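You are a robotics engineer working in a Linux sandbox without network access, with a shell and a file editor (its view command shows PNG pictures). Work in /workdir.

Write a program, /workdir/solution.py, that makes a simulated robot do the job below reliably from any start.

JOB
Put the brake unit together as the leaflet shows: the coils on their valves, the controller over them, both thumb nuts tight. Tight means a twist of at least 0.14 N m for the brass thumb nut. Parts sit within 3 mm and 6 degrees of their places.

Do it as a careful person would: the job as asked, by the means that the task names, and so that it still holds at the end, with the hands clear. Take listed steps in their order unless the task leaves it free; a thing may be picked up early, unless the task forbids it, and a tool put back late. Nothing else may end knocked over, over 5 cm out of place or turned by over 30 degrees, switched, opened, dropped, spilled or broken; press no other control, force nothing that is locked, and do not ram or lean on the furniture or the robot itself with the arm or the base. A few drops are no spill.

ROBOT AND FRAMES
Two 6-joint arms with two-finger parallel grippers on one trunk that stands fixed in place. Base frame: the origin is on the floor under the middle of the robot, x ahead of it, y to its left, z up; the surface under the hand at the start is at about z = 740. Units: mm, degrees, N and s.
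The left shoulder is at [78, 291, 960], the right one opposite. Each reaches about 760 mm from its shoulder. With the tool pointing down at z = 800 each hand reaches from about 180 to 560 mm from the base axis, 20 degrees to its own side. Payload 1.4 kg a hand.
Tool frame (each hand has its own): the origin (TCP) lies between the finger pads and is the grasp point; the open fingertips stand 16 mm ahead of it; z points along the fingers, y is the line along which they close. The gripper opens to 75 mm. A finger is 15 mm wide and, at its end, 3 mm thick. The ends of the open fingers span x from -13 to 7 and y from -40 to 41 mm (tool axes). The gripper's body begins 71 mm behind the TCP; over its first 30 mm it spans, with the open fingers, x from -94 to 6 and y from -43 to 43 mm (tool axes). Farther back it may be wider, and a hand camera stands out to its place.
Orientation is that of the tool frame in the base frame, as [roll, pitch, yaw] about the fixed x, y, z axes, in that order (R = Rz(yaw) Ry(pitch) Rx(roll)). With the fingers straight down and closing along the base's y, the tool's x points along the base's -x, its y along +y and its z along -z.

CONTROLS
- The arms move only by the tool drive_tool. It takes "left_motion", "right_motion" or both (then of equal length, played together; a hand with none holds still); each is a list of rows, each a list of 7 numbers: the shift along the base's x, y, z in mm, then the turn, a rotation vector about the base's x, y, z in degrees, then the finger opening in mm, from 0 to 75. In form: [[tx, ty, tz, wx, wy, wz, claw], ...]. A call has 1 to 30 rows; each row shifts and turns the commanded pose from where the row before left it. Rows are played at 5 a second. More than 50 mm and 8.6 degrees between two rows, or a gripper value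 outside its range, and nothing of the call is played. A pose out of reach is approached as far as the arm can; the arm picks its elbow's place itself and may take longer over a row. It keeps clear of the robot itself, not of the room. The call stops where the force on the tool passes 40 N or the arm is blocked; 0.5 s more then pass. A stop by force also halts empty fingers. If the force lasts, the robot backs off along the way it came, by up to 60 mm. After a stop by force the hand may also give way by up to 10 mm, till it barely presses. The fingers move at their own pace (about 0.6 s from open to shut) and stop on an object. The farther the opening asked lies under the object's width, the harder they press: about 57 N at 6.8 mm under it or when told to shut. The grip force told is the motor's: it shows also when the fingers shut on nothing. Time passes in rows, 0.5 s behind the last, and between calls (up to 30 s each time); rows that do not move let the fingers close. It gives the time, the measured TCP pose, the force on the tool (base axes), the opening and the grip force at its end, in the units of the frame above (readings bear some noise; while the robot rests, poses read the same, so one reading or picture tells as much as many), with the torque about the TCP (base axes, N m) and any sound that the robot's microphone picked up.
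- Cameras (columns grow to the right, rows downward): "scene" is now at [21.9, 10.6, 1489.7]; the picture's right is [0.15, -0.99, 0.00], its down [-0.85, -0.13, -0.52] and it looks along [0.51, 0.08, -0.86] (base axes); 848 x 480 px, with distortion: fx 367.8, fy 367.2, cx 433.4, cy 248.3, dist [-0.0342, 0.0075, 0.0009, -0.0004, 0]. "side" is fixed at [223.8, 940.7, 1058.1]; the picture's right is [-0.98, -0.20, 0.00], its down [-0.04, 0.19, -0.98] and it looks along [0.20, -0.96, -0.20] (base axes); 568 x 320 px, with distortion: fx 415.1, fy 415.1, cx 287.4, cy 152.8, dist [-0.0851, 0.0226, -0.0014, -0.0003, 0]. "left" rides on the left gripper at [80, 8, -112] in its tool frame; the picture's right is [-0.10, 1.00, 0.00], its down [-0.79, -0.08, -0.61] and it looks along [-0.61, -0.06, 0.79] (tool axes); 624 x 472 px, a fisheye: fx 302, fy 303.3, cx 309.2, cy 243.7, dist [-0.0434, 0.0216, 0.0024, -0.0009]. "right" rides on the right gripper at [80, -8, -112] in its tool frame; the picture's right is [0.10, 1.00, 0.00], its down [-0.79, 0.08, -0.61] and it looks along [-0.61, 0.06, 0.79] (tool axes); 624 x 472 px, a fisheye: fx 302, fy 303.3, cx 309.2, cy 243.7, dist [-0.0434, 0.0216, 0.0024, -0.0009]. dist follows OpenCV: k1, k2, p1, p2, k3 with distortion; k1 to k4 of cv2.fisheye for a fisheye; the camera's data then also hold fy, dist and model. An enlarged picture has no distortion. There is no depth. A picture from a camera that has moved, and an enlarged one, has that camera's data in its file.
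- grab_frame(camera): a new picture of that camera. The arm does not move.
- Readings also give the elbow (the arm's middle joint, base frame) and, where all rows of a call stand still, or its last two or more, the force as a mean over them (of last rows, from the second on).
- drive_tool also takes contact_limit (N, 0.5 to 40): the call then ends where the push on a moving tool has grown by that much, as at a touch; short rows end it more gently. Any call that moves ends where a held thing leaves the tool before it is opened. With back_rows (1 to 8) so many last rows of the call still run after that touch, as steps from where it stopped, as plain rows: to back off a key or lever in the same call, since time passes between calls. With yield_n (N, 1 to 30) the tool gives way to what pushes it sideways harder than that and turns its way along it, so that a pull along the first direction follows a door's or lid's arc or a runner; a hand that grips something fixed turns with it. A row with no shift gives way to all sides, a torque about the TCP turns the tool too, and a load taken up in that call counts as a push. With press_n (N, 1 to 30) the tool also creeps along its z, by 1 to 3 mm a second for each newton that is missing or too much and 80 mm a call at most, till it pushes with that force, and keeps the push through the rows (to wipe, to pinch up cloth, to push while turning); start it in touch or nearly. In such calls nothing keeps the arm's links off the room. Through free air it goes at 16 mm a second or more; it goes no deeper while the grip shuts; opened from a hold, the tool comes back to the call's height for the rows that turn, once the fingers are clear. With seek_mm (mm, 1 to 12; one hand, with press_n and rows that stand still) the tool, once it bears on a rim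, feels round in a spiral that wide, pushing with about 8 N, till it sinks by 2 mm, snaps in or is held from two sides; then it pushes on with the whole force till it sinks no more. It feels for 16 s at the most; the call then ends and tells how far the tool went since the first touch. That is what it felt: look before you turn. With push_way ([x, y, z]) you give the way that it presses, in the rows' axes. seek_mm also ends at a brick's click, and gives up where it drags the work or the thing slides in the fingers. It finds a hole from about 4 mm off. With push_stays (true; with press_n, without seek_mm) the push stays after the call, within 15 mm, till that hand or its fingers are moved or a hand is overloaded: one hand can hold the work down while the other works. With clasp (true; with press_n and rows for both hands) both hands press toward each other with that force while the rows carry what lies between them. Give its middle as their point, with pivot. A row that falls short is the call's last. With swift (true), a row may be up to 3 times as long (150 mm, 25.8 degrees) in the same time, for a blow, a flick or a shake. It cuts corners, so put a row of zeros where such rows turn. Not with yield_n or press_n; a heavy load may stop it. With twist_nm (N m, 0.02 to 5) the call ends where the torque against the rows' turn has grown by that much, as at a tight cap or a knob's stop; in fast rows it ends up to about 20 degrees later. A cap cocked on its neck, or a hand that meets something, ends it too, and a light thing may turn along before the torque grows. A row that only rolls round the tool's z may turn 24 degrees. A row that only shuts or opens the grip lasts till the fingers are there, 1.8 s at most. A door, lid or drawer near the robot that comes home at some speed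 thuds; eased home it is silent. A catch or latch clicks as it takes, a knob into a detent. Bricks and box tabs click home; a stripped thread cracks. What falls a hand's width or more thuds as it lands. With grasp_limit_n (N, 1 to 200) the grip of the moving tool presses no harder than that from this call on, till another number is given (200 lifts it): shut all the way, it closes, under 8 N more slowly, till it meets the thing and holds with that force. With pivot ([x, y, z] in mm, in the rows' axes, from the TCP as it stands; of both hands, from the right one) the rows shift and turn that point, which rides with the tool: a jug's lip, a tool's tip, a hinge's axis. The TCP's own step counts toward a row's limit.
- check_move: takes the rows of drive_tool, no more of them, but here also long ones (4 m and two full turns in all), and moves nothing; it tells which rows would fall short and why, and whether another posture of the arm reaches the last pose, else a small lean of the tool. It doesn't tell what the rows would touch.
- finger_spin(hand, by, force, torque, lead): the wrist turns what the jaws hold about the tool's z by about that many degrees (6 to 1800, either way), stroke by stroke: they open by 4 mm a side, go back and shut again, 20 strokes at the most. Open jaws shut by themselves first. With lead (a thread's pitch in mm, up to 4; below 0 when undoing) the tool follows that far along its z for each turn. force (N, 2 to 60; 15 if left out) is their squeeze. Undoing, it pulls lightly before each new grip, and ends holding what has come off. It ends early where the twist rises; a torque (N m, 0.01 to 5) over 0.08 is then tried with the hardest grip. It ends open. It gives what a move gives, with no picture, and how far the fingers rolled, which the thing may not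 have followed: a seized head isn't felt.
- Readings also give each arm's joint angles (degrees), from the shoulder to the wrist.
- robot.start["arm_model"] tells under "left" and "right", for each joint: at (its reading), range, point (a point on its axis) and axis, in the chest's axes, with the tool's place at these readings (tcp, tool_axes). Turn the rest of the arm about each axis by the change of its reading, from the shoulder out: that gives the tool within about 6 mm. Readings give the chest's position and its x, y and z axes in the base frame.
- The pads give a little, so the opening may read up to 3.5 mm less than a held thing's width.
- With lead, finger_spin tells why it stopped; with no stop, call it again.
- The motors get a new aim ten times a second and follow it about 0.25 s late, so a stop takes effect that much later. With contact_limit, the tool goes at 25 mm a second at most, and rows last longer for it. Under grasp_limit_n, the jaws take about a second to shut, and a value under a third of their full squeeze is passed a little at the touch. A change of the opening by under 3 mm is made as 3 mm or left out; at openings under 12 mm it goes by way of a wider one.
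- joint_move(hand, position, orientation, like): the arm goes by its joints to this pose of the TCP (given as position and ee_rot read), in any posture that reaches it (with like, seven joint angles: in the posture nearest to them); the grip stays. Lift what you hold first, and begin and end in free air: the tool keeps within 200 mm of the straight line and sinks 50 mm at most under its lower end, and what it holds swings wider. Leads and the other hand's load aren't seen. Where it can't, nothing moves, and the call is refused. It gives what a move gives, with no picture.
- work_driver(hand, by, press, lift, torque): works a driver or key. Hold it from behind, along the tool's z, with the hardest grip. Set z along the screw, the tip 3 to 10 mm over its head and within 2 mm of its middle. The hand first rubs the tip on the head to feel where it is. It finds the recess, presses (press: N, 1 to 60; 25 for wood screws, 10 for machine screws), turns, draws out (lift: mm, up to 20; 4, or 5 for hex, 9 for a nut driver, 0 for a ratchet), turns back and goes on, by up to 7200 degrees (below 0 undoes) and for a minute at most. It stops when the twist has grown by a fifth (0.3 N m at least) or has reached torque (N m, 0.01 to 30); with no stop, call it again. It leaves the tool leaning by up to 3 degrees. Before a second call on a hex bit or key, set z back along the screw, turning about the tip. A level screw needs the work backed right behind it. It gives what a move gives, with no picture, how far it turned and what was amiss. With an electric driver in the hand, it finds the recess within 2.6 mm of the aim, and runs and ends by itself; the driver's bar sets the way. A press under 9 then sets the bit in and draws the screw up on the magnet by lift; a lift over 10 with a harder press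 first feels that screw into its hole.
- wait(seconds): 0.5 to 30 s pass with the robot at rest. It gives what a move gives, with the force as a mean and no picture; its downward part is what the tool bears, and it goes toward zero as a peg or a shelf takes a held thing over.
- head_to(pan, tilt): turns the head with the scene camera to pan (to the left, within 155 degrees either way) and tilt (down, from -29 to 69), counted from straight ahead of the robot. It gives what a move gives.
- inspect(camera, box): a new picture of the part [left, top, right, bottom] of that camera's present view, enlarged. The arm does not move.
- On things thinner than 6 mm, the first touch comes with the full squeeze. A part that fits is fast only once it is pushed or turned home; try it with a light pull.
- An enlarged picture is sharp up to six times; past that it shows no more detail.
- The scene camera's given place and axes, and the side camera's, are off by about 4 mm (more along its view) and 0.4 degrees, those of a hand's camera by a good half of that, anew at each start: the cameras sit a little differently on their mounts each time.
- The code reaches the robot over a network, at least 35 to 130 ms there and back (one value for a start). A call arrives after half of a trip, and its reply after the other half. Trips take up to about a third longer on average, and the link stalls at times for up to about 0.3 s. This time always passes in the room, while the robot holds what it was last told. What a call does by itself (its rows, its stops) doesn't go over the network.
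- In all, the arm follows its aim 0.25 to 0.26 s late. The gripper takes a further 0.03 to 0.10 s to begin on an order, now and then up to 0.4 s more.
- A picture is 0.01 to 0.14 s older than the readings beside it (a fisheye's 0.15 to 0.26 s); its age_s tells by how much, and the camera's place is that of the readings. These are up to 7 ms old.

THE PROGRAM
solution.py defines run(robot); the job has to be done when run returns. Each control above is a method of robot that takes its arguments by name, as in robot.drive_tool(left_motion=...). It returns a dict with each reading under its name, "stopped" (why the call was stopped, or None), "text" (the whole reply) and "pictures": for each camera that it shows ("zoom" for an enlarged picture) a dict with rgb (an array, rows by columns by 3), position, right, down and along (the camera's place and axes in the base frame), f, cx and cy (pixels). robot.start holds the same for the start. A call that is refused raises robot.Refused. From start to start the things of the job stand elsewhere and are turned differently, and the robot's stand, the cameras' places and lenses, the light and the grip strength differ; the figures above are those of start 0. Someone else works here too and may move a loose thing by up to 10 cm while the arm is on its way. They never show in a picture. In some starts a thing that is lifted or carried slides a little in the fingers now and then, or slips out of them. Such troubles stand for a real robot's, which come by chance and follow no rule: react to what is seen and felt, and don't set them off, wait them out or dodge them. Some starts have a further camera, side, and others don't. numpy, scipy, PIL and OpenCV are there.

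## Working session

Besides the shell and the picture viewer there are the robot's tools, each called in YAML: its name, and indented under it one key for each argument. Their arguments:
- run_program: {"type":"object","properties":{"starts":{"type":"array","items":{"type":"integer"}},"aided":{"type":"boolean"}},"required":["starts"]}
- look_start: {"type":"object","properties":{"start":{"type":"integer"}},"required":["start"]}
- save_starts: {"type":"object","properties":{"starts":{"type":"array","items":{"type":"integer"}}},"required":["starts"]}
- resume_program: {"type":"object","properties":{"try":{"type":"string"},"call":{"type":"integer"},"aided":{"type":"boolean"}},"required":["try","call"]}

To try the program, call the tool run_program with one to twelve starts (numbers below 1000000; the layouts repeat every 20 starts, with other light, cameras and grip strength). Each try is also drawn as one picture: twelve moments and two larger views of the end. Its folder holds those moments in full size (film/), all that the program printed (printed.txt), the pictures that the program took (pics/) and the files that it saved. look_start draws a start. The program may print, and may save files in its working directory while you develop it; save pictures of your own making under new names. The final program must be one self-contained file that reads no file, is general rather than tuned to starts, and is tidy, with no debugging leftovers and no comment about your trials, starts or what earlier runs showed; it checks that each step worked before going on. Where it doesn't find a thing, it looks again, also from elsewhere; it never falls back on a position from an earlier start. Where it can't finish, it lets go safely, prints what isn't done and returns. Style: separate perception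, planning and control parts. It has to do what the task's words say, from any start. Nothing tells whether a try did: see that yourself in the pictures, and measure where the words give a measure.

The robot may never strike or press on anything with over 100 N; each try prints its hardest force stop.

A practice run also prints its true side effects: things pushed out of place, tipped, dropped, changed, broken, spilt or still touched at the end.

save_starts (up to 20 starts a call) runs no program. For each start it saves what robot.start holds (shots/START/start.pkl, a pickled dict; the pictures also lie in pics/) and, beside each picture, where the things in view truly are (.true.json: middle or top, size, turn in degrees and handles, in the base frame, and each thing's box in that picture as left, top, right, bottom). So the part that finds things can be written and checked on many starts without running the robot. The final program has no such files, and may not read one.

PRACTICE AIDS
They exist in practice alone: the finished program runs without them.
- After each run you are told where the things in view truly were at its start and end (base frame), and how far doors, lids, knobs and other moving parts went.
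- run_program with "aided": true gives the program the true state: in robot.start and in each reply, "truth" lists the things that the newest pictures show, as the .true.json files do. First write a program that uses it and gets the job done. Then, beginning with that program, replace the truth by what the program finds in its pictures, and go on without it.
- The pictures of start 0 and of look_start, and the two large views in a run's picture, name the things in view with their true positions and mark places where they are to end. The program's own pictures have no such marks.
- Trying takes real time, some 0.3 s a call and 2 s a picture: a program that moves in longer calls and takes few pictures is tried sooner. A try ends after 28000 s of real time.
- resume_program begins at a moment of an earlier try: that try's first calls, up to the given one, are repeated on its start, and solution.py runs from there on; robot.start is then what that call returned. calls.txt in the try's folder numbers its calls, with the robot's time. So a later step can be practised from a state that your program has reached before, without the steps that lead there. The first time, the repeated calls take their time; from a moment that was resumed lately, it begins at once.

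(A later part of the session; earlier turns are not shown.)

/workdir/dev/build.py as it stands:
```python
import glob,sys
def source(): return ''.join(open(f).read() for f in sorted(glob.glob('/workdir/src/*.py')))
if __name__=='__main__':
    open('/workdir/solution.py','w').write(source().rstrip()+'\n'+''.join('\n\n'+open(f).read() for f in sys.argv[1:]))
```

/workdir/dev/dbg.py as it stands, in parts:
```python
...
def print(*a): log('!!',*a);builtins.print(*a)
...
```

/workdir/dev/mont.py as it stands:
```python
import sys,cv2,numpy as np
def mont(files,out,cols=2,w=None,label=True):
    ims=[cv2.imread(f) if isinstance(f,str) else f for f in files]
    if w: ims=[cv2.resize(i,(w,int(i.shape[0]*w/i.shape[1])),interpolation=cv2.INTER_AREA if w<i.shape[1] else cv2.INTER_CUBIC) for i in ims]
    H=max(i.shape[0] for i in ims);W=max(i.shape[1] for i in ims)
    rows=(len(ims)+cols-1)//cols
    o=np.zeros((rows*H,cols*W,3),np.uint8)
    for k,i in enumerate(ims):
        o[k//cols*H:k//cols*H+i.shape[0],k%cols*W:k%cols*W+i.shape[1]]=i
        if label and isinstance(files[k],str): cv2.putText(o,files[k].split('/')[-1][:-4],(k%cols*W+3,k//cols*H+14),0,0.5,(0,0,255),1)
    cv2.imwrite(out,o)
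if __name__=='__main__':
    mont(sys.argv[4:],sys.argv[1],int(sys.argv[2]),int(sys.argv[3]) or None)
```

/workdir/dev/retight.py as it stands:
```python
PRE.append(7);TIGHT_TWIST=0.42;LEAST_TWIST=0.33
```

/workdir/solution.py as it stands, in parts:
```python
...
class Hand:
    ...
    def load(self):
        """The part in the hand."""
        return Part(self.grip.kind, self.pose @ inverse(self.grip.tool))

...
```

run_program:
  starts: [140,141,142,144,145,148,152,155,156,157,158,159]

```text
start 140: the program ran to its end; ended at 1245 s after 879 calls; force stops 0; side effects: none; picture: runs/034_start140/film.png
truly, at the start (base frame, mm): yellow valve coil middle [650.0, 179.0, 751.0], turned 103.0 degrees; yellow valve coil middle [553.0, 387.0, 751.0], turned -135.0 degrees; yellow valve coil middle [382.0, 211.0, 751.0], turned -4.0 degrees; blue valve coil middle [367.0, 154.0, 751.0], turned -25.0 degrees; blue valve coil middle [510.0, 255.0, 759.0], turned -177.0 degrees; blue valve coil middle [450.0, 309.0, 759.0], turned 16.0 degrees; brake controller middle [591.0, -102.0, 772.0], turned 142.0 degrees; brass thumb nut middle [428.0, -208.0, 755.0], turned 53.0 degrees; brass thumb nut middle [322.0, -124.0, 747.0], turned 28.0 degrees; brake valve block middle [522.0, 60.0, 791.0], turned -90.0 degrees; short blue kit board middle [505.0, 60.0, 748.0], turned -90.0 degrees
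truly, at the end (base frame, mm): yellow valve coil middle [514.0, 90.0, 805.0], turned 11.0 degrees; yellow valve coil middle [515.0, 60.0, 805.0], turned 166.0 degrees; yellow valve coil middle [514.0, 30.0, 805.0], turned -63.0 degrees; blue valve coil middle [474.0, 60.0, 805.0], turned -37.0 degrees; blue valve coil middle [474.0, 91.0, 805.0], turned 114.0 degrees; blue valve coil middle [474.0, 30.0, 805.0], turned -73.0 degrees; brake controller middle [494.0, 60.0, 818.0], turned -90.0 degrees; brass thumb nut middle [469.0, 8.0, 833.0], turned 106.0 degrees; brass thumb nut middle [527.0, 112.0, 833.0], turned 116.0 degrees
Trying again: the left hand does not see what it came for.
Trying again: the blue coil slipped out of the fingers.
A thumb nut is tight, at a twist of 0.32 N m.
A thumb nut is tight, at a twist of 0.33 N m.
The brake unit is assembled, and both nuts are tight.

start 141: the program ran to its end; ended at 1403 s after 911 calls; force stops 0; side effects: none; picture: runs/034_start141/film.png
truly, at the start (base frame, mm): yellow valve coil middle [582.0, 207.0, 759.0], turned 6.0 degrees; yellow valve coil middle [552.0, 434.0, 751.0], turned 84.0 degrees; yellow valve coil middle [478.0, 427.0, 751.0], turned -98.0 degrees; blue valve coil middle [396.0, 261.0, 759.0], turned -96.0 degrees; blue valve coil middle [677.0, 320.0, 751.0], turned 118.0 degrees; blue valve coil middle [407.0, 370.0, 759.0], turned -87.0 degrees; brake controller middle [619.0, -66.0, 772.0], turned 79.0 degrees; brass thumb nut middle [478.0, -60.0, 755.0], turned -115.0 degrees; brass thumb nut middle [404.0, -164.0, 755.0], turned 95.0 degrees; blue t-shirt middle [658.0, -391.0, 784.0], its own corners (two of the hem, then the upper outer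 ends) [[650.0, -298.0, 743.0], [677.0, -402.0, 742.0], [529.0, -311.0, 752.0], [717.0, -323.0, 741.0]], the middle of its top edge [626.0, -502.0, 744.0], 12% lying open
truly, at the end (base frame, mm): yellow valve coil middle [515.0, 141.0, 805.0], turned 57.0 degrees; yellow valve coil middle [514.0, 81.0, 805.0], turned 6.0 degrees; yellow valve coil middle [515.0, 111.0, 805.0], turned -157.0 degrees; blue valve coil middle [474.0, 111.0, 805.0], turned -138.0 degrees; blue valve coil middle [474.0, 81.0, 805.0], turned 33.0 degrees; blue valve coil middle [475.0, 141.0, 805.0], turned -86.0 degrees; brake controller middle [495.0, 111.0, 818.0], turned -90.0 degrees; brass thumb nut middle [528.0, 163.0, 833.0], turned -48.0 degrees; brass thumb nut middle [469.0, 59.0, 833.0], turned 139.0 degrees
Trying again: the blue coil slipped out of the fingers.
A thumb nut is tight, at a twist of 0.40 N m.
A thumb nut is tight, at a twist of 0.39 N m.
The brake unit is assembled, and both nuts are tight.

start 142: the program ran to its end; ended at 1287 s after 913 calls; force stops 0; side effects: none; picture: runs/034_start142/film.png
truly, at the start (base frame, mm): yellow valve coil middle [613.0, 276.0, 759.0], turned 81.0 degrees; yellow valve coil middle [459.0, 451.0, 751.0], turned 150.0 degrees; yellow valve coil middle [514.0, 414.0, 751.0], turned 18.0 degrees; blue valve coil middle [471.0, 211.0, 759.0], turned 6.0 degrees; blue valve coil middle [581.0, 230.0, 759.0], turned -116.0 degrees; blue valve coil middle [372.0, 354.0, 750.0], turned 81.0 degrees; brake controller middle [592.0, -51.0, 772.0], turned -58.0 degrees; brass thumb nut middle [440.0, -258.0, 747.0], turned -31.0 degrees; brass thumb nut middle [330.0, -139.0, 747.0], turned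 167.0 degrees; brake valve block middle [522.0, 110.0, 791.0], turned -90.0 degrees; short blue kit board middle [505.0, 110.0, 748.0], turned -90.0 degrees
truly, at the end (base frame, mm): yellow valve coil middle [516.0, 81.0, 805.0], turned 25.0 degrees; yellow valve coil middle [516.0, 111.0, 805.0], turned 139.0 degrees; yellow valve coil middle [515.0, 141.0, 805.0], turned -128.0 degrees; blue valve coil middle [476.0, 81.0, 805.0], turned -155.0 degrees; blue valve coil middle [476.0, 111.0, 805.0], turned -157.0 degrees; blue valve coil middle [475.0, 141.0, 805.0], turned -41.0 degrees; brake controller middle [496.0, 111.0, 818.0], turned -90.0 degrees; brass thumb nut middle [470.0, 59.0, 833.0], turned 50.0 degrees; brass thumb nut middle [528.0, 163.0, 833.0], turned -87.0 degrees
A thumb nut is tight, at a twist of 0.40 N m.
A thumb nut is tight, at a twist of 0.46 N m.
The brake unit is assembled, and both nuts are tight.

start 144: the program ran to its end; ended at 1486 s after 988 calls; force stops 0; side effects: none; picture: runs/034_start144/film.png
truly, at the start (base frame, mm): yellow valve coil middle [505.0, 91.0, 759.0], turned 117.0 degrees; yellow valve coil middle [346.0, 47.0, 751.0], turned -72.0 degrees; yellow valve coil middle [373.0, 142.0, 750.0], turned -89.0 degrees; blue valve coil middle [552.0, 230.0, 759.0], turned -107.0 degrees; blue valve coil middle [584.0, 130.0, 759.0], turned 178.0 degrees; blue valve coil middle [442.0, 227.0, 759.0], turned -13.0 degrees; brake controller middle [553.0, -206.0, 772.0], turned 40.0 degrees; brass thumb nut middle [421.0, -299.0, 755.0], turned 105.0 degrees; brass thumb nut middle [345.0, -238.0, 747.0], turned -110.0 degrees; brake valve block middle [522.0, -40.0, 791.0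], turned -90.0 degrees; short blue kit board middle [505.0, -40.0, 748.0], turned -90.0 degrees; return label middle [500.0, 710.0, 815.0], turned -90.0 degrees; label feeder middle [526.0, 710.0, 777.0], turned -90.0 degrees
truly, at the end (base frame, mm): yellow valve coil middle [515.0, -69.0, 805.0], turned 54.0 degrees; yellow valve coil middle [514.0, -39.0, 805.0], turned -74.0 degrees; yellow valve coil middle [515.0, -9.0, 805.0], turned -23.0 degrees; blue valve coil middle [475.0, -69.0, 805.0], turned 177.0 degrees; blue valve coil middle [475.0, -9.0, 805.0], turned 133.0 degrees; blue valve coil middle [475.0, -39.0, 805.0], turned -38.0 degrees; brake controller middle [495.0, -40.0, 818.0], turned -90.0 degrees; brass thumb nut middle [470.0, -91.0, 833.0], turned -151.0 degrees; brass thumb nut middle [528.0, 13.0, 833.0], turned -30.0 degrees; return label middle [500.0, 710.0, 815.0], turned -90.0 degrees; label feeder middle [526.0, 710.0, 777.0], turned -90.0 degrees
Trying again: the yellow coil slipped out of the fingers.
A thumb nut is tight, at a twist of 0.38 N m.
A thumb nut is tight, at a twist of 0.36 N m.
The brake unit is assembled, and both nuts are tight.

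start 145: the program ran to its end; ended at 1188 s after 824 calls; force stops 0; side effects: none; picture: runs/034_start145/film.png
truly, at the start (base frame, mm): yellow valve coil middle [533.0, 124.0, 759.0], turned -161.0 degrees; yellow valve coil middle [383.0, 143.0, 751.0], turned 6.0 degrees; yellow valve coil middle [486.0, 347.0, 751.0], turned 14.0 degrees; blue valve coil middle [430.0, 201.0, 759.0], turned 125.0 degrees; blue valve coil middle [660.0, 146.0, 751.0], turned 126.0 degrees; blue valve coil middle [412.0, 77.0, 759.0], turned -88.0 degrees; brake controller middle [599.0, -136.0, 772.0], turned -172.0 degrees; brass thumb nut middle [480.0, -171.0, 755.0], turned -167.0 degrees; brass thumb nut middle [311.0, -226.0, 747.0], turned -85.0 degrees; brake valve block middle [522.0, 10.0, 791.0], turned -90.0 degrees; short blue kit board middle [505.0, 10.0, 748.0], turned -90.0 degrees
truly, at the end (base frame, mm): yellow valve coil middle [515.0, 40.0, 805.0], turned 110.0 degrees; yellow valve coil middle [514.0, -20.0, 805.0], turned -54.0 degrees; yellow valve coil middle [514.0, 11.0, 805.0], turned -25.0 degrees; blue valve coil middle [474.0, 10.0, 805.0], turned 99.0 degrees; blue valve coil middle [475.0, 40.0, 805.0], turned 73.0 degrees; blue valve coil middle [474.0, -20.0, 805.0], turned -28.0 degrees; brake controller middle [494.0, 11.0, 818.0], turned -90.0 degrees; brass thumb nut middle [469.0, -42.0, 833.0], turned -76.0 degrees; brass thumb nut middle [528.0, 62.0, 833.0], turned 6.0 degrees; return label middle [500.0, 760.0, 815.0], turned -90.0 degrees
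A thumb nut is tight, at a twist of 0.31 N m.
A thumb nut is tight, at a twist of 0.44 N m.
The brake unit is assembled, and both nuts are tight.

start 148: the program ran to its end; ended at 1410 s after 885 calls; force stops 0; side effects: none; picture: runs/034_start148/film.png
truly, at the start (base frame, mm): yellow valve coil middle [512.0, -96.0, 759.0], turned 104.0 degrees; yellow valve coil middle [466.0, 268.0, 759.0], turned 140.0 degrees; yellow valve coil middle [446.0, 134.0, 759.0], turned 41.0 degrees; blue valve coil middle [550.0, 269.0, 759.0], turned 70.0 degrees; blue valve coil middle [667.0, 189.0, 751.0], turned -168.0 degrees; blue valve coil middle [513.0, 338.0, 751.0], turned 71.0 degrees; brake controller middle [625.0, -165.0, 772.0], turned 177.0 degrees; brass thumb nut middle [464.0, -188.0, 755.0], turned -118.0 degrees; brass thumb nut middle [359.0, -154.0, 747.0], turned -172.0 degrees; brake valve block middle [522.0, 10.0, 791.0], turned -90.0 degrees; short blue kit board middle [505.0, 10.0, 748.0], turned -90.0 degrees; return label middle [500.0, 760.0, 815.0], turned -90.0 degrees
truly, at the end (base frame, mm): yellow valve coil middle [515.0, 10.0, 805.0], turned 121.0 degrees; yellow valve coil middle [516.0, 40.0, 805.0], turned 57.0 degrees; blue valve coil middle [475.0, -19.0, 805.0], turned -54.0 degrees; blue valve coil middle [475.0, 40.0, 805.0], turned 147.0 degrees; blue valve coil middle [475.0, 10.0, 805.0], turned 28.0 degrees; brake controller middle [495.0, 10.0, 818.0], turned -91.0 degrees; brass thumb nut middle [470.0, -41.0, 833.0], turned -12.0 degrees; brass thumb nut middle [528.0, 62.0, 833.0], turned -91.0 degrees; return label middle [500.0, 760.0, 815.0], turned -90.0 degrees
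Trying again: the left hand does not see what it came for.
A thumb nut is tight, at a twist of 0.47 N m.
A thumb nut is tight, at a twist of 0.44 N m.
The brake unit is assembled, and both nuts are tight.

start 152: the program ran to its end; ended at 1189 s after 860 calls; force stops 0; side effects: none; picture: runs/034_start152/film.png
truly, at the start (base frame, mm): yellow valve coil middle [663.0, 277.0, 759.0], turned 106.0 degrees; yellow valve coil middle [447.0, 183.0, 759.0], turned -14.0 degrees; yellow valve coil middle [461.0, 302.0, 759.0], turned 108.0 degrees; blue valve coil middle [552.0, 332.0, 759.0], turned 174.0 degrees; blue valve coil middle [550.0, 224.0, 759.0], turned -66.0 degrees; blue valve coil middle [476.0, 246.0, 759.0], turned 33.0 degrees; brake controller middle [616.0, -153.0, 772.0], turned -155.0 degrees; brass thumb nut middle [303.0, -144.0, 747.0], turned -109.0 degrees; brass thumb nut middle [508.0, -181.0, 755.0], turned 86.0 degrees; brake valve block middle [572.0, 60.0, 791.0], turned -90.0 degrees; short blue kit board middle [555.0, 60.0, 748.0], turned -90.0 degrees
truly, at the end (base frame, mm): yellow valve coil middle [565.0, 91.0, 805.0], turned 108.0 degrees; yellow valve coil middle [565.0, 31.0, 805.0], turned -57.0 degrees; yellow valve coil middle [565.0, 60.0, 805.0], turned 64.0 degrees; blue valve coil middle [526.0, 91.0, 805.0], turned 115.0 degrees; blue valve coil middle [526.0, 61.0, 805.0], turned -82.0 degrees; blue valve coil middle [525.0, 30.0, 805.0], turned -39.0 degrees; brake controller middle [544.0, 60.0, 818.0], turned -90.0 degrees; brass thumb nut middle [579.0, 112.0, 833.0], turned -25.0 degrees; brass thumb nut middle [520.0, 9.0, 833.0], turned 141.0 degrees
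Trying again: the left hand does not see what it came for.
A thumb nut is tight, at a twist of 0.30 N m.
A thumb nut is tight, at a twist of 0.30 N m.
The brake unit is assembled, and both nuts are tight.

start 155: the program ran to its end; ended at 1358 s after 905 calls; force stops 0; side effects: none; picture: runs/034_start155/film.png
truly, at the start (base frame, mm): yellow valve coil middle [653.0, 116.0, 751.0], turned 101.0 degrees; yellow valve coil middle [451.0, 203.0, 759.0], turned -122.0 degrees; yellow valve coil middle [418.0, 312.0, 759.0], turned -55.0 degrees; blue valve coil middle [550.0, 411.0, 750.0], turned 6.0 degrees; blue valve coil middle [595.0, 267.0, 759.0], turned 15.0 degrees; blue valve coil middle [381.0, 177.0, 754.0], turned -20.0 degrees; brake controller middle [588.0, -113.0, 772.0], turned -113.0 degrees; brass thumb nut middle [427.0, -87.0, 755.0], turned 113.0 degrees; brass thumb nut middle [302.0, -45.0, 747.0], turned 144.0 degrees; brake valve block middle [522.0, 110.0, 791.0], turned -90.0 degrees; short blue kit board middle [505.0, 110.0, 748.0], turned -90.0 degrees
truly, at the end (base frame, mm): yellow valve coil middle [515.0, 140.0, 805.0], turned -141.0 degrees; yellow valve coil middle [515.0, 80.0, 805.0], turned -160.0 degrees; yellow valve coil middle [515.0, 110.0, 805.0], turned -87.0 degrees; blue valve coil middle [475.0, 141.0, 805.0], turned -127.0 degrees; blue valve coil middle [475.0, 80.0, 805.0], turned -72.0 degrees; blue valve coil middle [475.0, 111.0, 805.0], turned -23.0 degrees; brake controller middle [495.0, 110.0, 818.0], turned -90.0 degrees; brass thumb nut middle [470.0, 58.0, 833.0], turned -163.0 degrees; brass thumb nut middle [528.0, 162.0, 833.0], turned -117.0 degrees
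Trying again: the left hand does not see what it came for.
A thumb nut is tight, at a twist of 0.41 N m.
A thumb nut is tight, at a twist of 0.34 N m.
The brake unit is assembled, and both nuts are tight.

start 156: the program ran to its end; ended at 1316 s after 932 calls; force stops 0; side effects: none; picture: runs/034_start156/film.png
truly, at the start (base frame, mm): yellow valve coil middle [636.0, 126.0, 751.0], turned -126.0 degrees; yellow valve coil middle [439.0, 227.0, 759.0], turned -122.0 degrees; yellow valve coil middle [411.0, 285.0, 759.0], turned -100.0 degrees; blue valve coil middle [502.0, 364.0, 750.0], turned -174.0 degrees; blue valve coil middle [636.0, 248.0, 751.0], turned -125.0 degrees; blue valve coil middle [411.0, 163.0, 759.0], turned 57.0 degrees; brake controller middle [501.0, -110.0, 772.0], turned 103.0 degrees; brass thumb nut middle [319.0, -99.0, 747.0], turned -47.0 degrees; brass thumb nut middle [413.0, -98.0, 755.0], turned 85.0 degrees; blue t-shirt middle [658.0, -441.0, 784.0], its own corners (two of the hem, then the upper outer ends) [[650.0, -348.0, 743.0], [677.0, -452.0, 742.0], [529.0, -361.0, 752.0], [717.0, -373.0, 741.0]], the middle of its top edge [626.0, -552.0, 744.0], 12% lying open
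truly, at the end (base frame, mm): yellow valve coil middle [516.0, 89.0, 805.0], turned 140.0 degrees; yellow valve coil middle [516.0, 29.0, 805.0], turned 179.0 degrees; yellow valve coil middle [515.0, 60.0, 805.0], turned -148.0 degrees; blue valve coil middle [475.0, 90.0, 805.0], turned -55.0 degrees; blue valve coil middle [475.0, 29.0, 805.0], turned 163.0 degrees; blue valve coil middle [476.0, 60.0, 805.0], turned 24.0 degrees; brake controller middle [495.0, 60.0, 818.0], turned -90.0 degrees; brass thumb nut middle [529.0, 111.0, 833.0], turned 53.0 degrees; brass thumb nut middle [470.0, 8.0, 833.0], turned 175.0 degrees
A thumb nut is tight, at a twist of 0.38 N m.
A thumb nut is tight, at a twist of 0.41 N m.
The brake unit is assembled, and both nuts are tight.

start 157: the program ran to its end; ended at 1411 s after 942 calls; force stops 0; side effects: none; picture: runs/034_start157/film.png
truly, at the start (base frame, mm): yellow valve coil middle [658.0, -81.0, 751.0], turned -105.0 degrees; yellow valve coil middle [382.0, 113.0, 751.0], turned -88.0 degrees; yellow valve coil middle [380.0, 15.0, 751.0], turned 117.0 degrees; blue valve coil middle [548.0, 266.0, 751.0], turned -129.0 degrees; blue valve coil middle [659.0, 128.0, 751.0], turned -12.0 degrees; blue valve coil middle [417.0, 290.0, 751.0], turned 85.0 degrees; brake controller middle [521.0, -195.0, 772.0], turned 76.0 degrees; brass thumb nut middle [441.0, -328.0, 751.0], turned 7.0 degrees; brass thumb nut middle [336.0, -254.0, 747.0], turned 146.0 degrees; brake valve block middle [522.0, -40.0, 791.0], turned -90.0 degrees; return label middle [500.0, 710.0, 815.0], turned -90.0 degrees; short blue kit board middle [505.0, -40.0, 748.0], turned -90.0 degrees; label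 feeder middle [526.0, 710.0, 777.0], turned -90.0 degrees
truly, at the end (base frame, mm): yellow valve coil middle [514.0, -10.0, 805.0], turned -85.0 degrees; yellow valve coil middle [514.0, -69.0, 805.0], turned -23.0 degrees; yellow valve coil middle [514.0, -39.0, 805.0], turned 166.0 degrees; blue valve coil middle [475.0, -10.0, 805.0], turned -133.0 degrees; blue valve coil middle [475.0, -70.0, 805.0], turned -73.0 degrees; blue valve coil middle [474.0, -39.0, 805.0], turned 40.0 degrees; brake controller middle [494.0, -39.0, 818.0], turned -90.0 degrees; brass thumb nut middle [527.0, 13.0, 833.0], turned -178.0 degrees; brass thumb nut middle [469.0, -91.0, 833.0], turned -91.0 degrees; return label middle [500.0, 710.0, 815.0], turned -90.0 degrees; label feeder middle [526.0, 710.0, 777.0], turned -90.0 degrees
A thumb nut is tight, at a twist of 0.36 N m.
A thumb nut is tight, at a twist of 0.43 N m.
The brake unit is assembled, and both nuts are tight.

start 158: the program ran to its end; ended at 1424 s after 928 calls; force stops 0; side effects: none; picture: runs/034_start158/film.png
truly, at the start (base frame, mm): yellow valve coil middle [648.0, 85.0, 751.0], turned -56.0 degrees; yellow valve coil middle [558.0, 361.0, 750.0], turned 169.0 degrees; yellow valve coil middle [381.0, 204.0, 751.0], turned -9.0 degrees; blue valve coil middle [487.0, 397.0, 751.0], turned 168.0 degrees; blue valve coil middle [556.0, 273.0, 759.0], turned 77.0 degrees; blue valve coil middle [414.0, 334.0, 759.0], turned 132.0 degrees; brake controller middle [607.0, -146.0, 772.0], turned 111.0 degrees; brass thumb nut middle [480.0, -210.0, 755.0], turned 177.0 degrees; brass thumb nut middle [358.0, -111.0, 747.0], turned 53.0 degrees; brake valve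 block middle [522.0, 60.0, 791.0], turned -90.0 degrees; short blue kit board middle [505.0, 60.0, 748.0], turned -90.0 degrees
truly, at the end (base frame, mm): yellow valve coil middle [514.0, 30.0, 805.0], turned -102.0 degrees; yellow valve coil middle [514.0, 90.0, 805.0], turned -102.0 degrees; yellow valve coil middle [514.0, 59.0, 805.0], turned 21.0 degrees; blue valve coil middle [475.0, 59.0, 805.0], turned 112.0 degrees; blue valve coil middle [474.0, 90.0, 805.0], turned 44.0 degrees; blue valve coil middle [474.0, 30.0, 805.0], turned 42.0 degrees; brake controller middle [495.0, 60.0, 818.0], turned -91.0 degrees; brass thumb nut middle [469.0, 8.0, 833.0], turned -113.0 degrees; brass thumb nut middle [527.0, 112.0, 833.0], turned 148.0 degrees
Trying again: the left hand does not see what it came for.
A thumb nut is tight, at a twist of 0.32 N m.
A thumb nut is tight, at a twist of 0.46 N m.
The brake unit is assembled, and both nuts are tight.

start 159: the program ran to its end; ended at 1144 s after 828 calls; force stops 0; side effects: none; picture: runs/034_start159/film.png
truly, at the start (base frame, mm): yellow valve coil middle [658.0, 145.0, 751.0], turned -49.0 degrees; yellow valve coil middle [436.0, 184.0, 759.0], turned -67.0 degrees; yellow valve coil middle [354.0, 153.0, 751.0], turned -115.0 degrees; blue valve coil middle [435.0, 309.0, 751.0], turned 72.0 degrees; blue valve coil middle [674.0, 204.0, 751.0], turned 111.0 degrees; blue valve coil middle [415.0, 69.0, 759.0], turned -104.0 degrees; brake controller middle [537.0, -175.0, 772.0], turned -90.0 degrees; brass thumb nut middle [458.0, -177.0, 755.0], turned -118.0 degrees; brass thumb nut middle [399.0, -199.0, 755.0], turned -30.0 degrees; brake valve block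 middle [522.0, 10.0, 791.0], turned -90.0 degrees; short blue kit board middle [505.0, 10.0, 748.0], turned -90.0 degrees; return label middle [500.0, 760.0, 815.0], turned -90.0 degrees; label feeder middle [526.0, 760.0, 777.0], turned -90.0 degrees
truly, at the end (base frame, mm): yellow valve coil middle [514.0, 40.0, 805.0], turned -38.0 degrees; yellow valve coil middle [514.0, -20.0, 805.0], turned -119.0 degrees; yellow valve coil middle [515.0, 10.0, 805.0], turned -127.0 degrees; blue valve coil middle [475.0, 40.0, 805.0], turned -62.0 degrees; blue valve coil middle [475.0, -20.0, 805.0], turned 41.0 degrees; blue valve coil middle [475.0, 10.0, 805.0], turned -129.0 degrees; brake controller middle [494.0, 9.0, 818.0], turned -90.0 degrees; brass thumb nut middle [470.0, -42.0, 833.0], turned -34.0 degrees; brass thumb nut middle [528.0, 62.0, 833.0], turned 52.0 degrees; return label middle [500.0, 760.0, 815.0], turned -90.0 degrees
A thumb nut is tight, at a twist of 0.37 N m.
A thumb nut is tight, at a twist of 0.35 N m.
The brake unit is assembled, and both nuts are tight.
```

```bash
cd /workdir
python3 - <<'E'
import json,glob,os
run='runs/034_start148';last=None;S=[]
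for f in sorted(glob.glob(run+'/pics/*zoom.json'),key=lambda f:int(os.path.basename(f).split('_')[0])):
    head=json.load(open(f))['position'][2]>1300
    if head and not last: S.append(f[:-5]+'.png')
    last=head
print(S)
os.system('python3 dev/mont.py view/c148.jpg 2 700 '+' '.join([S[6],S[7],S[8],S[-1]]))
E
python3 dev/build.py dev/dbg.py dev/retight.py; tail -1 runs/034_start152/calls.txt
```

```text
['runs/034_start148/pics/017_zoom.png', 'runs/034_start148/pics/047_zoom.png', 'runs/034_start148/pics/108_zoom.png', 'runs/034_start148/pics/153_zoom.png', 'runs/034_start148/pics/207_zoom.png', 'runs/034_start148/pics/248_zoom.png', 'runs/034_start148/pics/289_zoom.png', 'runs/034_start148/pics/334_zoom.png', 'runs/034_start148/pics/376_zoom.png', 'runs/034_start148/pics/417_zoom.png', 'runs/034_start148/pics/686_zoom.png', 'runs/034_start148/pics/723_zoom.png', 'runs/034_start148/pics/941_zoom.png']
860 1189.3 s inspect
```

resume_program:
  try: "034_start152"
  call: 860

```text
start 152: the program ran to its end; ended at 1815 s after 510 calls; force stops 0; side effects: none; picture: runs/035_start152/film.png
truly, at the start (base frame, mm): yellow valve coil middle [663.0, 277.0, 759.0], turned 106.0 degrees; yellow valve coil middle [447.0, 183.0, 759.0], turned -14.0 degrees; yellow valve coil middle [461.0, 302.0, 759.0], turned 108.0 degrees; blue valve coil middle [552.0, 332.0, 759.0], turned 174.0 degrees; blue valve coil middle [550.0, 224.0, 759.0], turned -66.0 degrees; blue valve coil middle [476.0, 246.0, 759.0], turned 33.0 degrees; brake controller middle [616.0, -153.0, 772.0], turned -155.0 degrees; brass thumb nut middle [303.0, -144.0, 747.0], turned -109.0 degrees; brass thumb nut middle [508.0, -181.0, 755.0], turned 86.0 degrees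; brake valve block middle [572.0, 60.0, 791.0], turned -90.0 degrees; short blue kit board middle [555.0, 60.0, 748.0], turned -90.0 degrees
truly, at the end (base frame, mm): yellow valve coil middle [566.0, 90.0, 805.0], turned 108.0 degrees; yellow valve coil middle [565.0, 31.0, 805.0], turned -58.0 degrees; yellow valve coil middle [566.0, 60.0, 805.0], turned 64.0 degrees; blue valve coil middle [526.0, 91.0, 805.0], turned 115.0 degrees; blue valve coil middle [526.0, 61.0, 805.0], turned -82.0 degrees; blue valve coil middle [525.0, 30.0, 805.0], turned -39.0 degrees; brake controller middle [546.0, 61.0, 818.0], turned -90.0 degrees; brass thumb nut middle [579.0, 112.0, 833.0], turned -25.0 degrees; brass thumb nut middle [520.0, 9.0, 833.0], turned 141.0 degrees
Trying again: the nut does not get tight.
A thumb nut is tight, at a twist of 0.54 N m.
Trying again: the nut does not get tight.
Trying again: the nut does not get tight.
Trying again: the nut does not get tight.
A thumb nut is tight, at a twist of 0.57 N m.
The brake unit is assembled, and both nuts are tight.
```

```bash
cd /workdir; cp /tmp/final_034.py solution.py; cmp solution.py runs/034_start140/solution.py && echo "final restored"; grep -h "TWISTS" runs/035_start152/log.txt | cut -c1-120
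```

```text
final restored
     TWISTS [ 7  5  6 10  4  7  7  8  5  6  5  3  4  4  4 -1  5  9  0  1]
     TWISTS [46]
     TWISTS [48]
     TWISTS [51]
     TWISTS [57]
     TWISTS [56]
     TWISTS [61]
     TWISTS [57]
     TWISTS [53]
     TWISTS [50]
     TWISTS [55]
     TWISTS [58]
     TWISTS [-1  5  6  6  4  3  2  0  2  4  2 -1  8  6 10  2]
     TWISTS [ 8 -4 35 73]
     TWISTS [ 7  8  4  4  6  6  9 10 13  8  9  8  6 11 12  6 13  9  8  8]
     TWISTS [10 48]
     TWISTS [12 44]
     TWISTS [16 46]
     TWISTS [14 47]
     TWISTS [12 45]
     TWISTS [14 47]
     TWISTS [11 49]
     TWISTS [11 44]
     TWISTS [13 48]
     TWISTS [12 53]
     TWISTS [10 51]
     TWISTS [ 3 11 12 11 11 12  8  4  3  1 12  8  3  5  7  1  6  9  2  8]
     TWISTS [55]
     TWISTS [52]
     TWISTS [55]
     TWISTS [50]
     TWISTS [53]
     TWISTS [55]
     TWISTS [50]
     TWISTS [58]
     TWISTS [54]
     TWISTS [52]
     TWISTS [42]
     TWISTS [ 8  6 16 13  7  7  1  2  3  8  5  1  6  8  6  7]
     TWISTS [42]
     TWISTS [47]
     TWISTS [42]
     TWISTS [43]
     TWISTS [44]
     TWISTS [42]
     TWISTS [43]
     TWISTS [42]
     TWISTS [48]
     TWISTS [49]
     TWISTS [39 38 23 10  1 13 65]
     TWISTS [45]
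     TWISTS [43]
     TWISTS [ 4 10  9  9  2 10  6  5  3  5  2  3  4  4  6  3  2  4  8  5]
     TWISTS [22 24 16  6  5 40]
     TWISTS [46]
     TWISTS [29 36 20 -8  2 38 75]
```

View /workdir/view/c148.jpg

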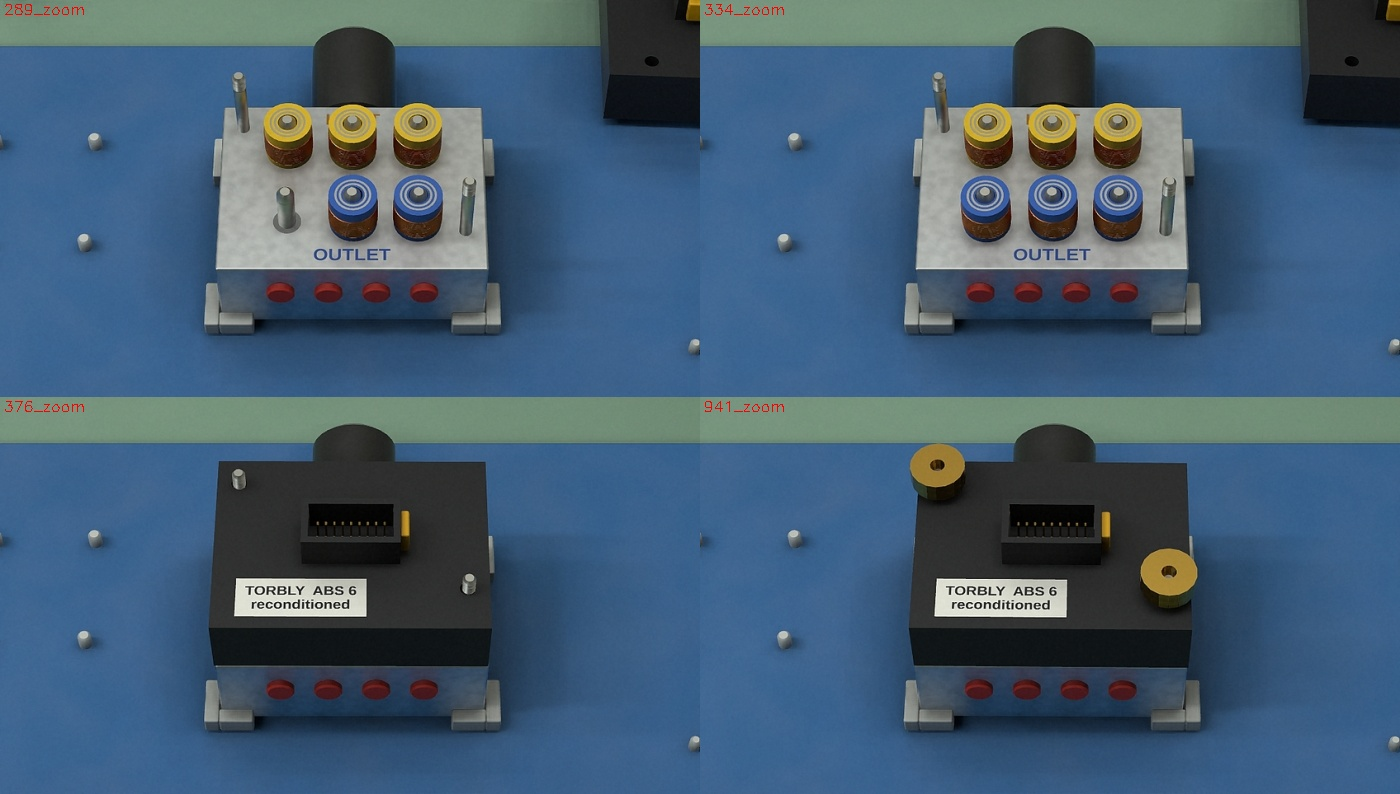

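```bash
cd /workdir && cmp solution.py runs/034_start140/solution.py && echo "identical to tested build" && python3 -m py_compile solution.py && echo compiles && wc -l solution.py && grep -nE "open\(|imwrite|imread|pickle|np\.load|np\.save|truth" solution.py | head
```

```text
identical to tested build
compiles
2014 solution.py
```

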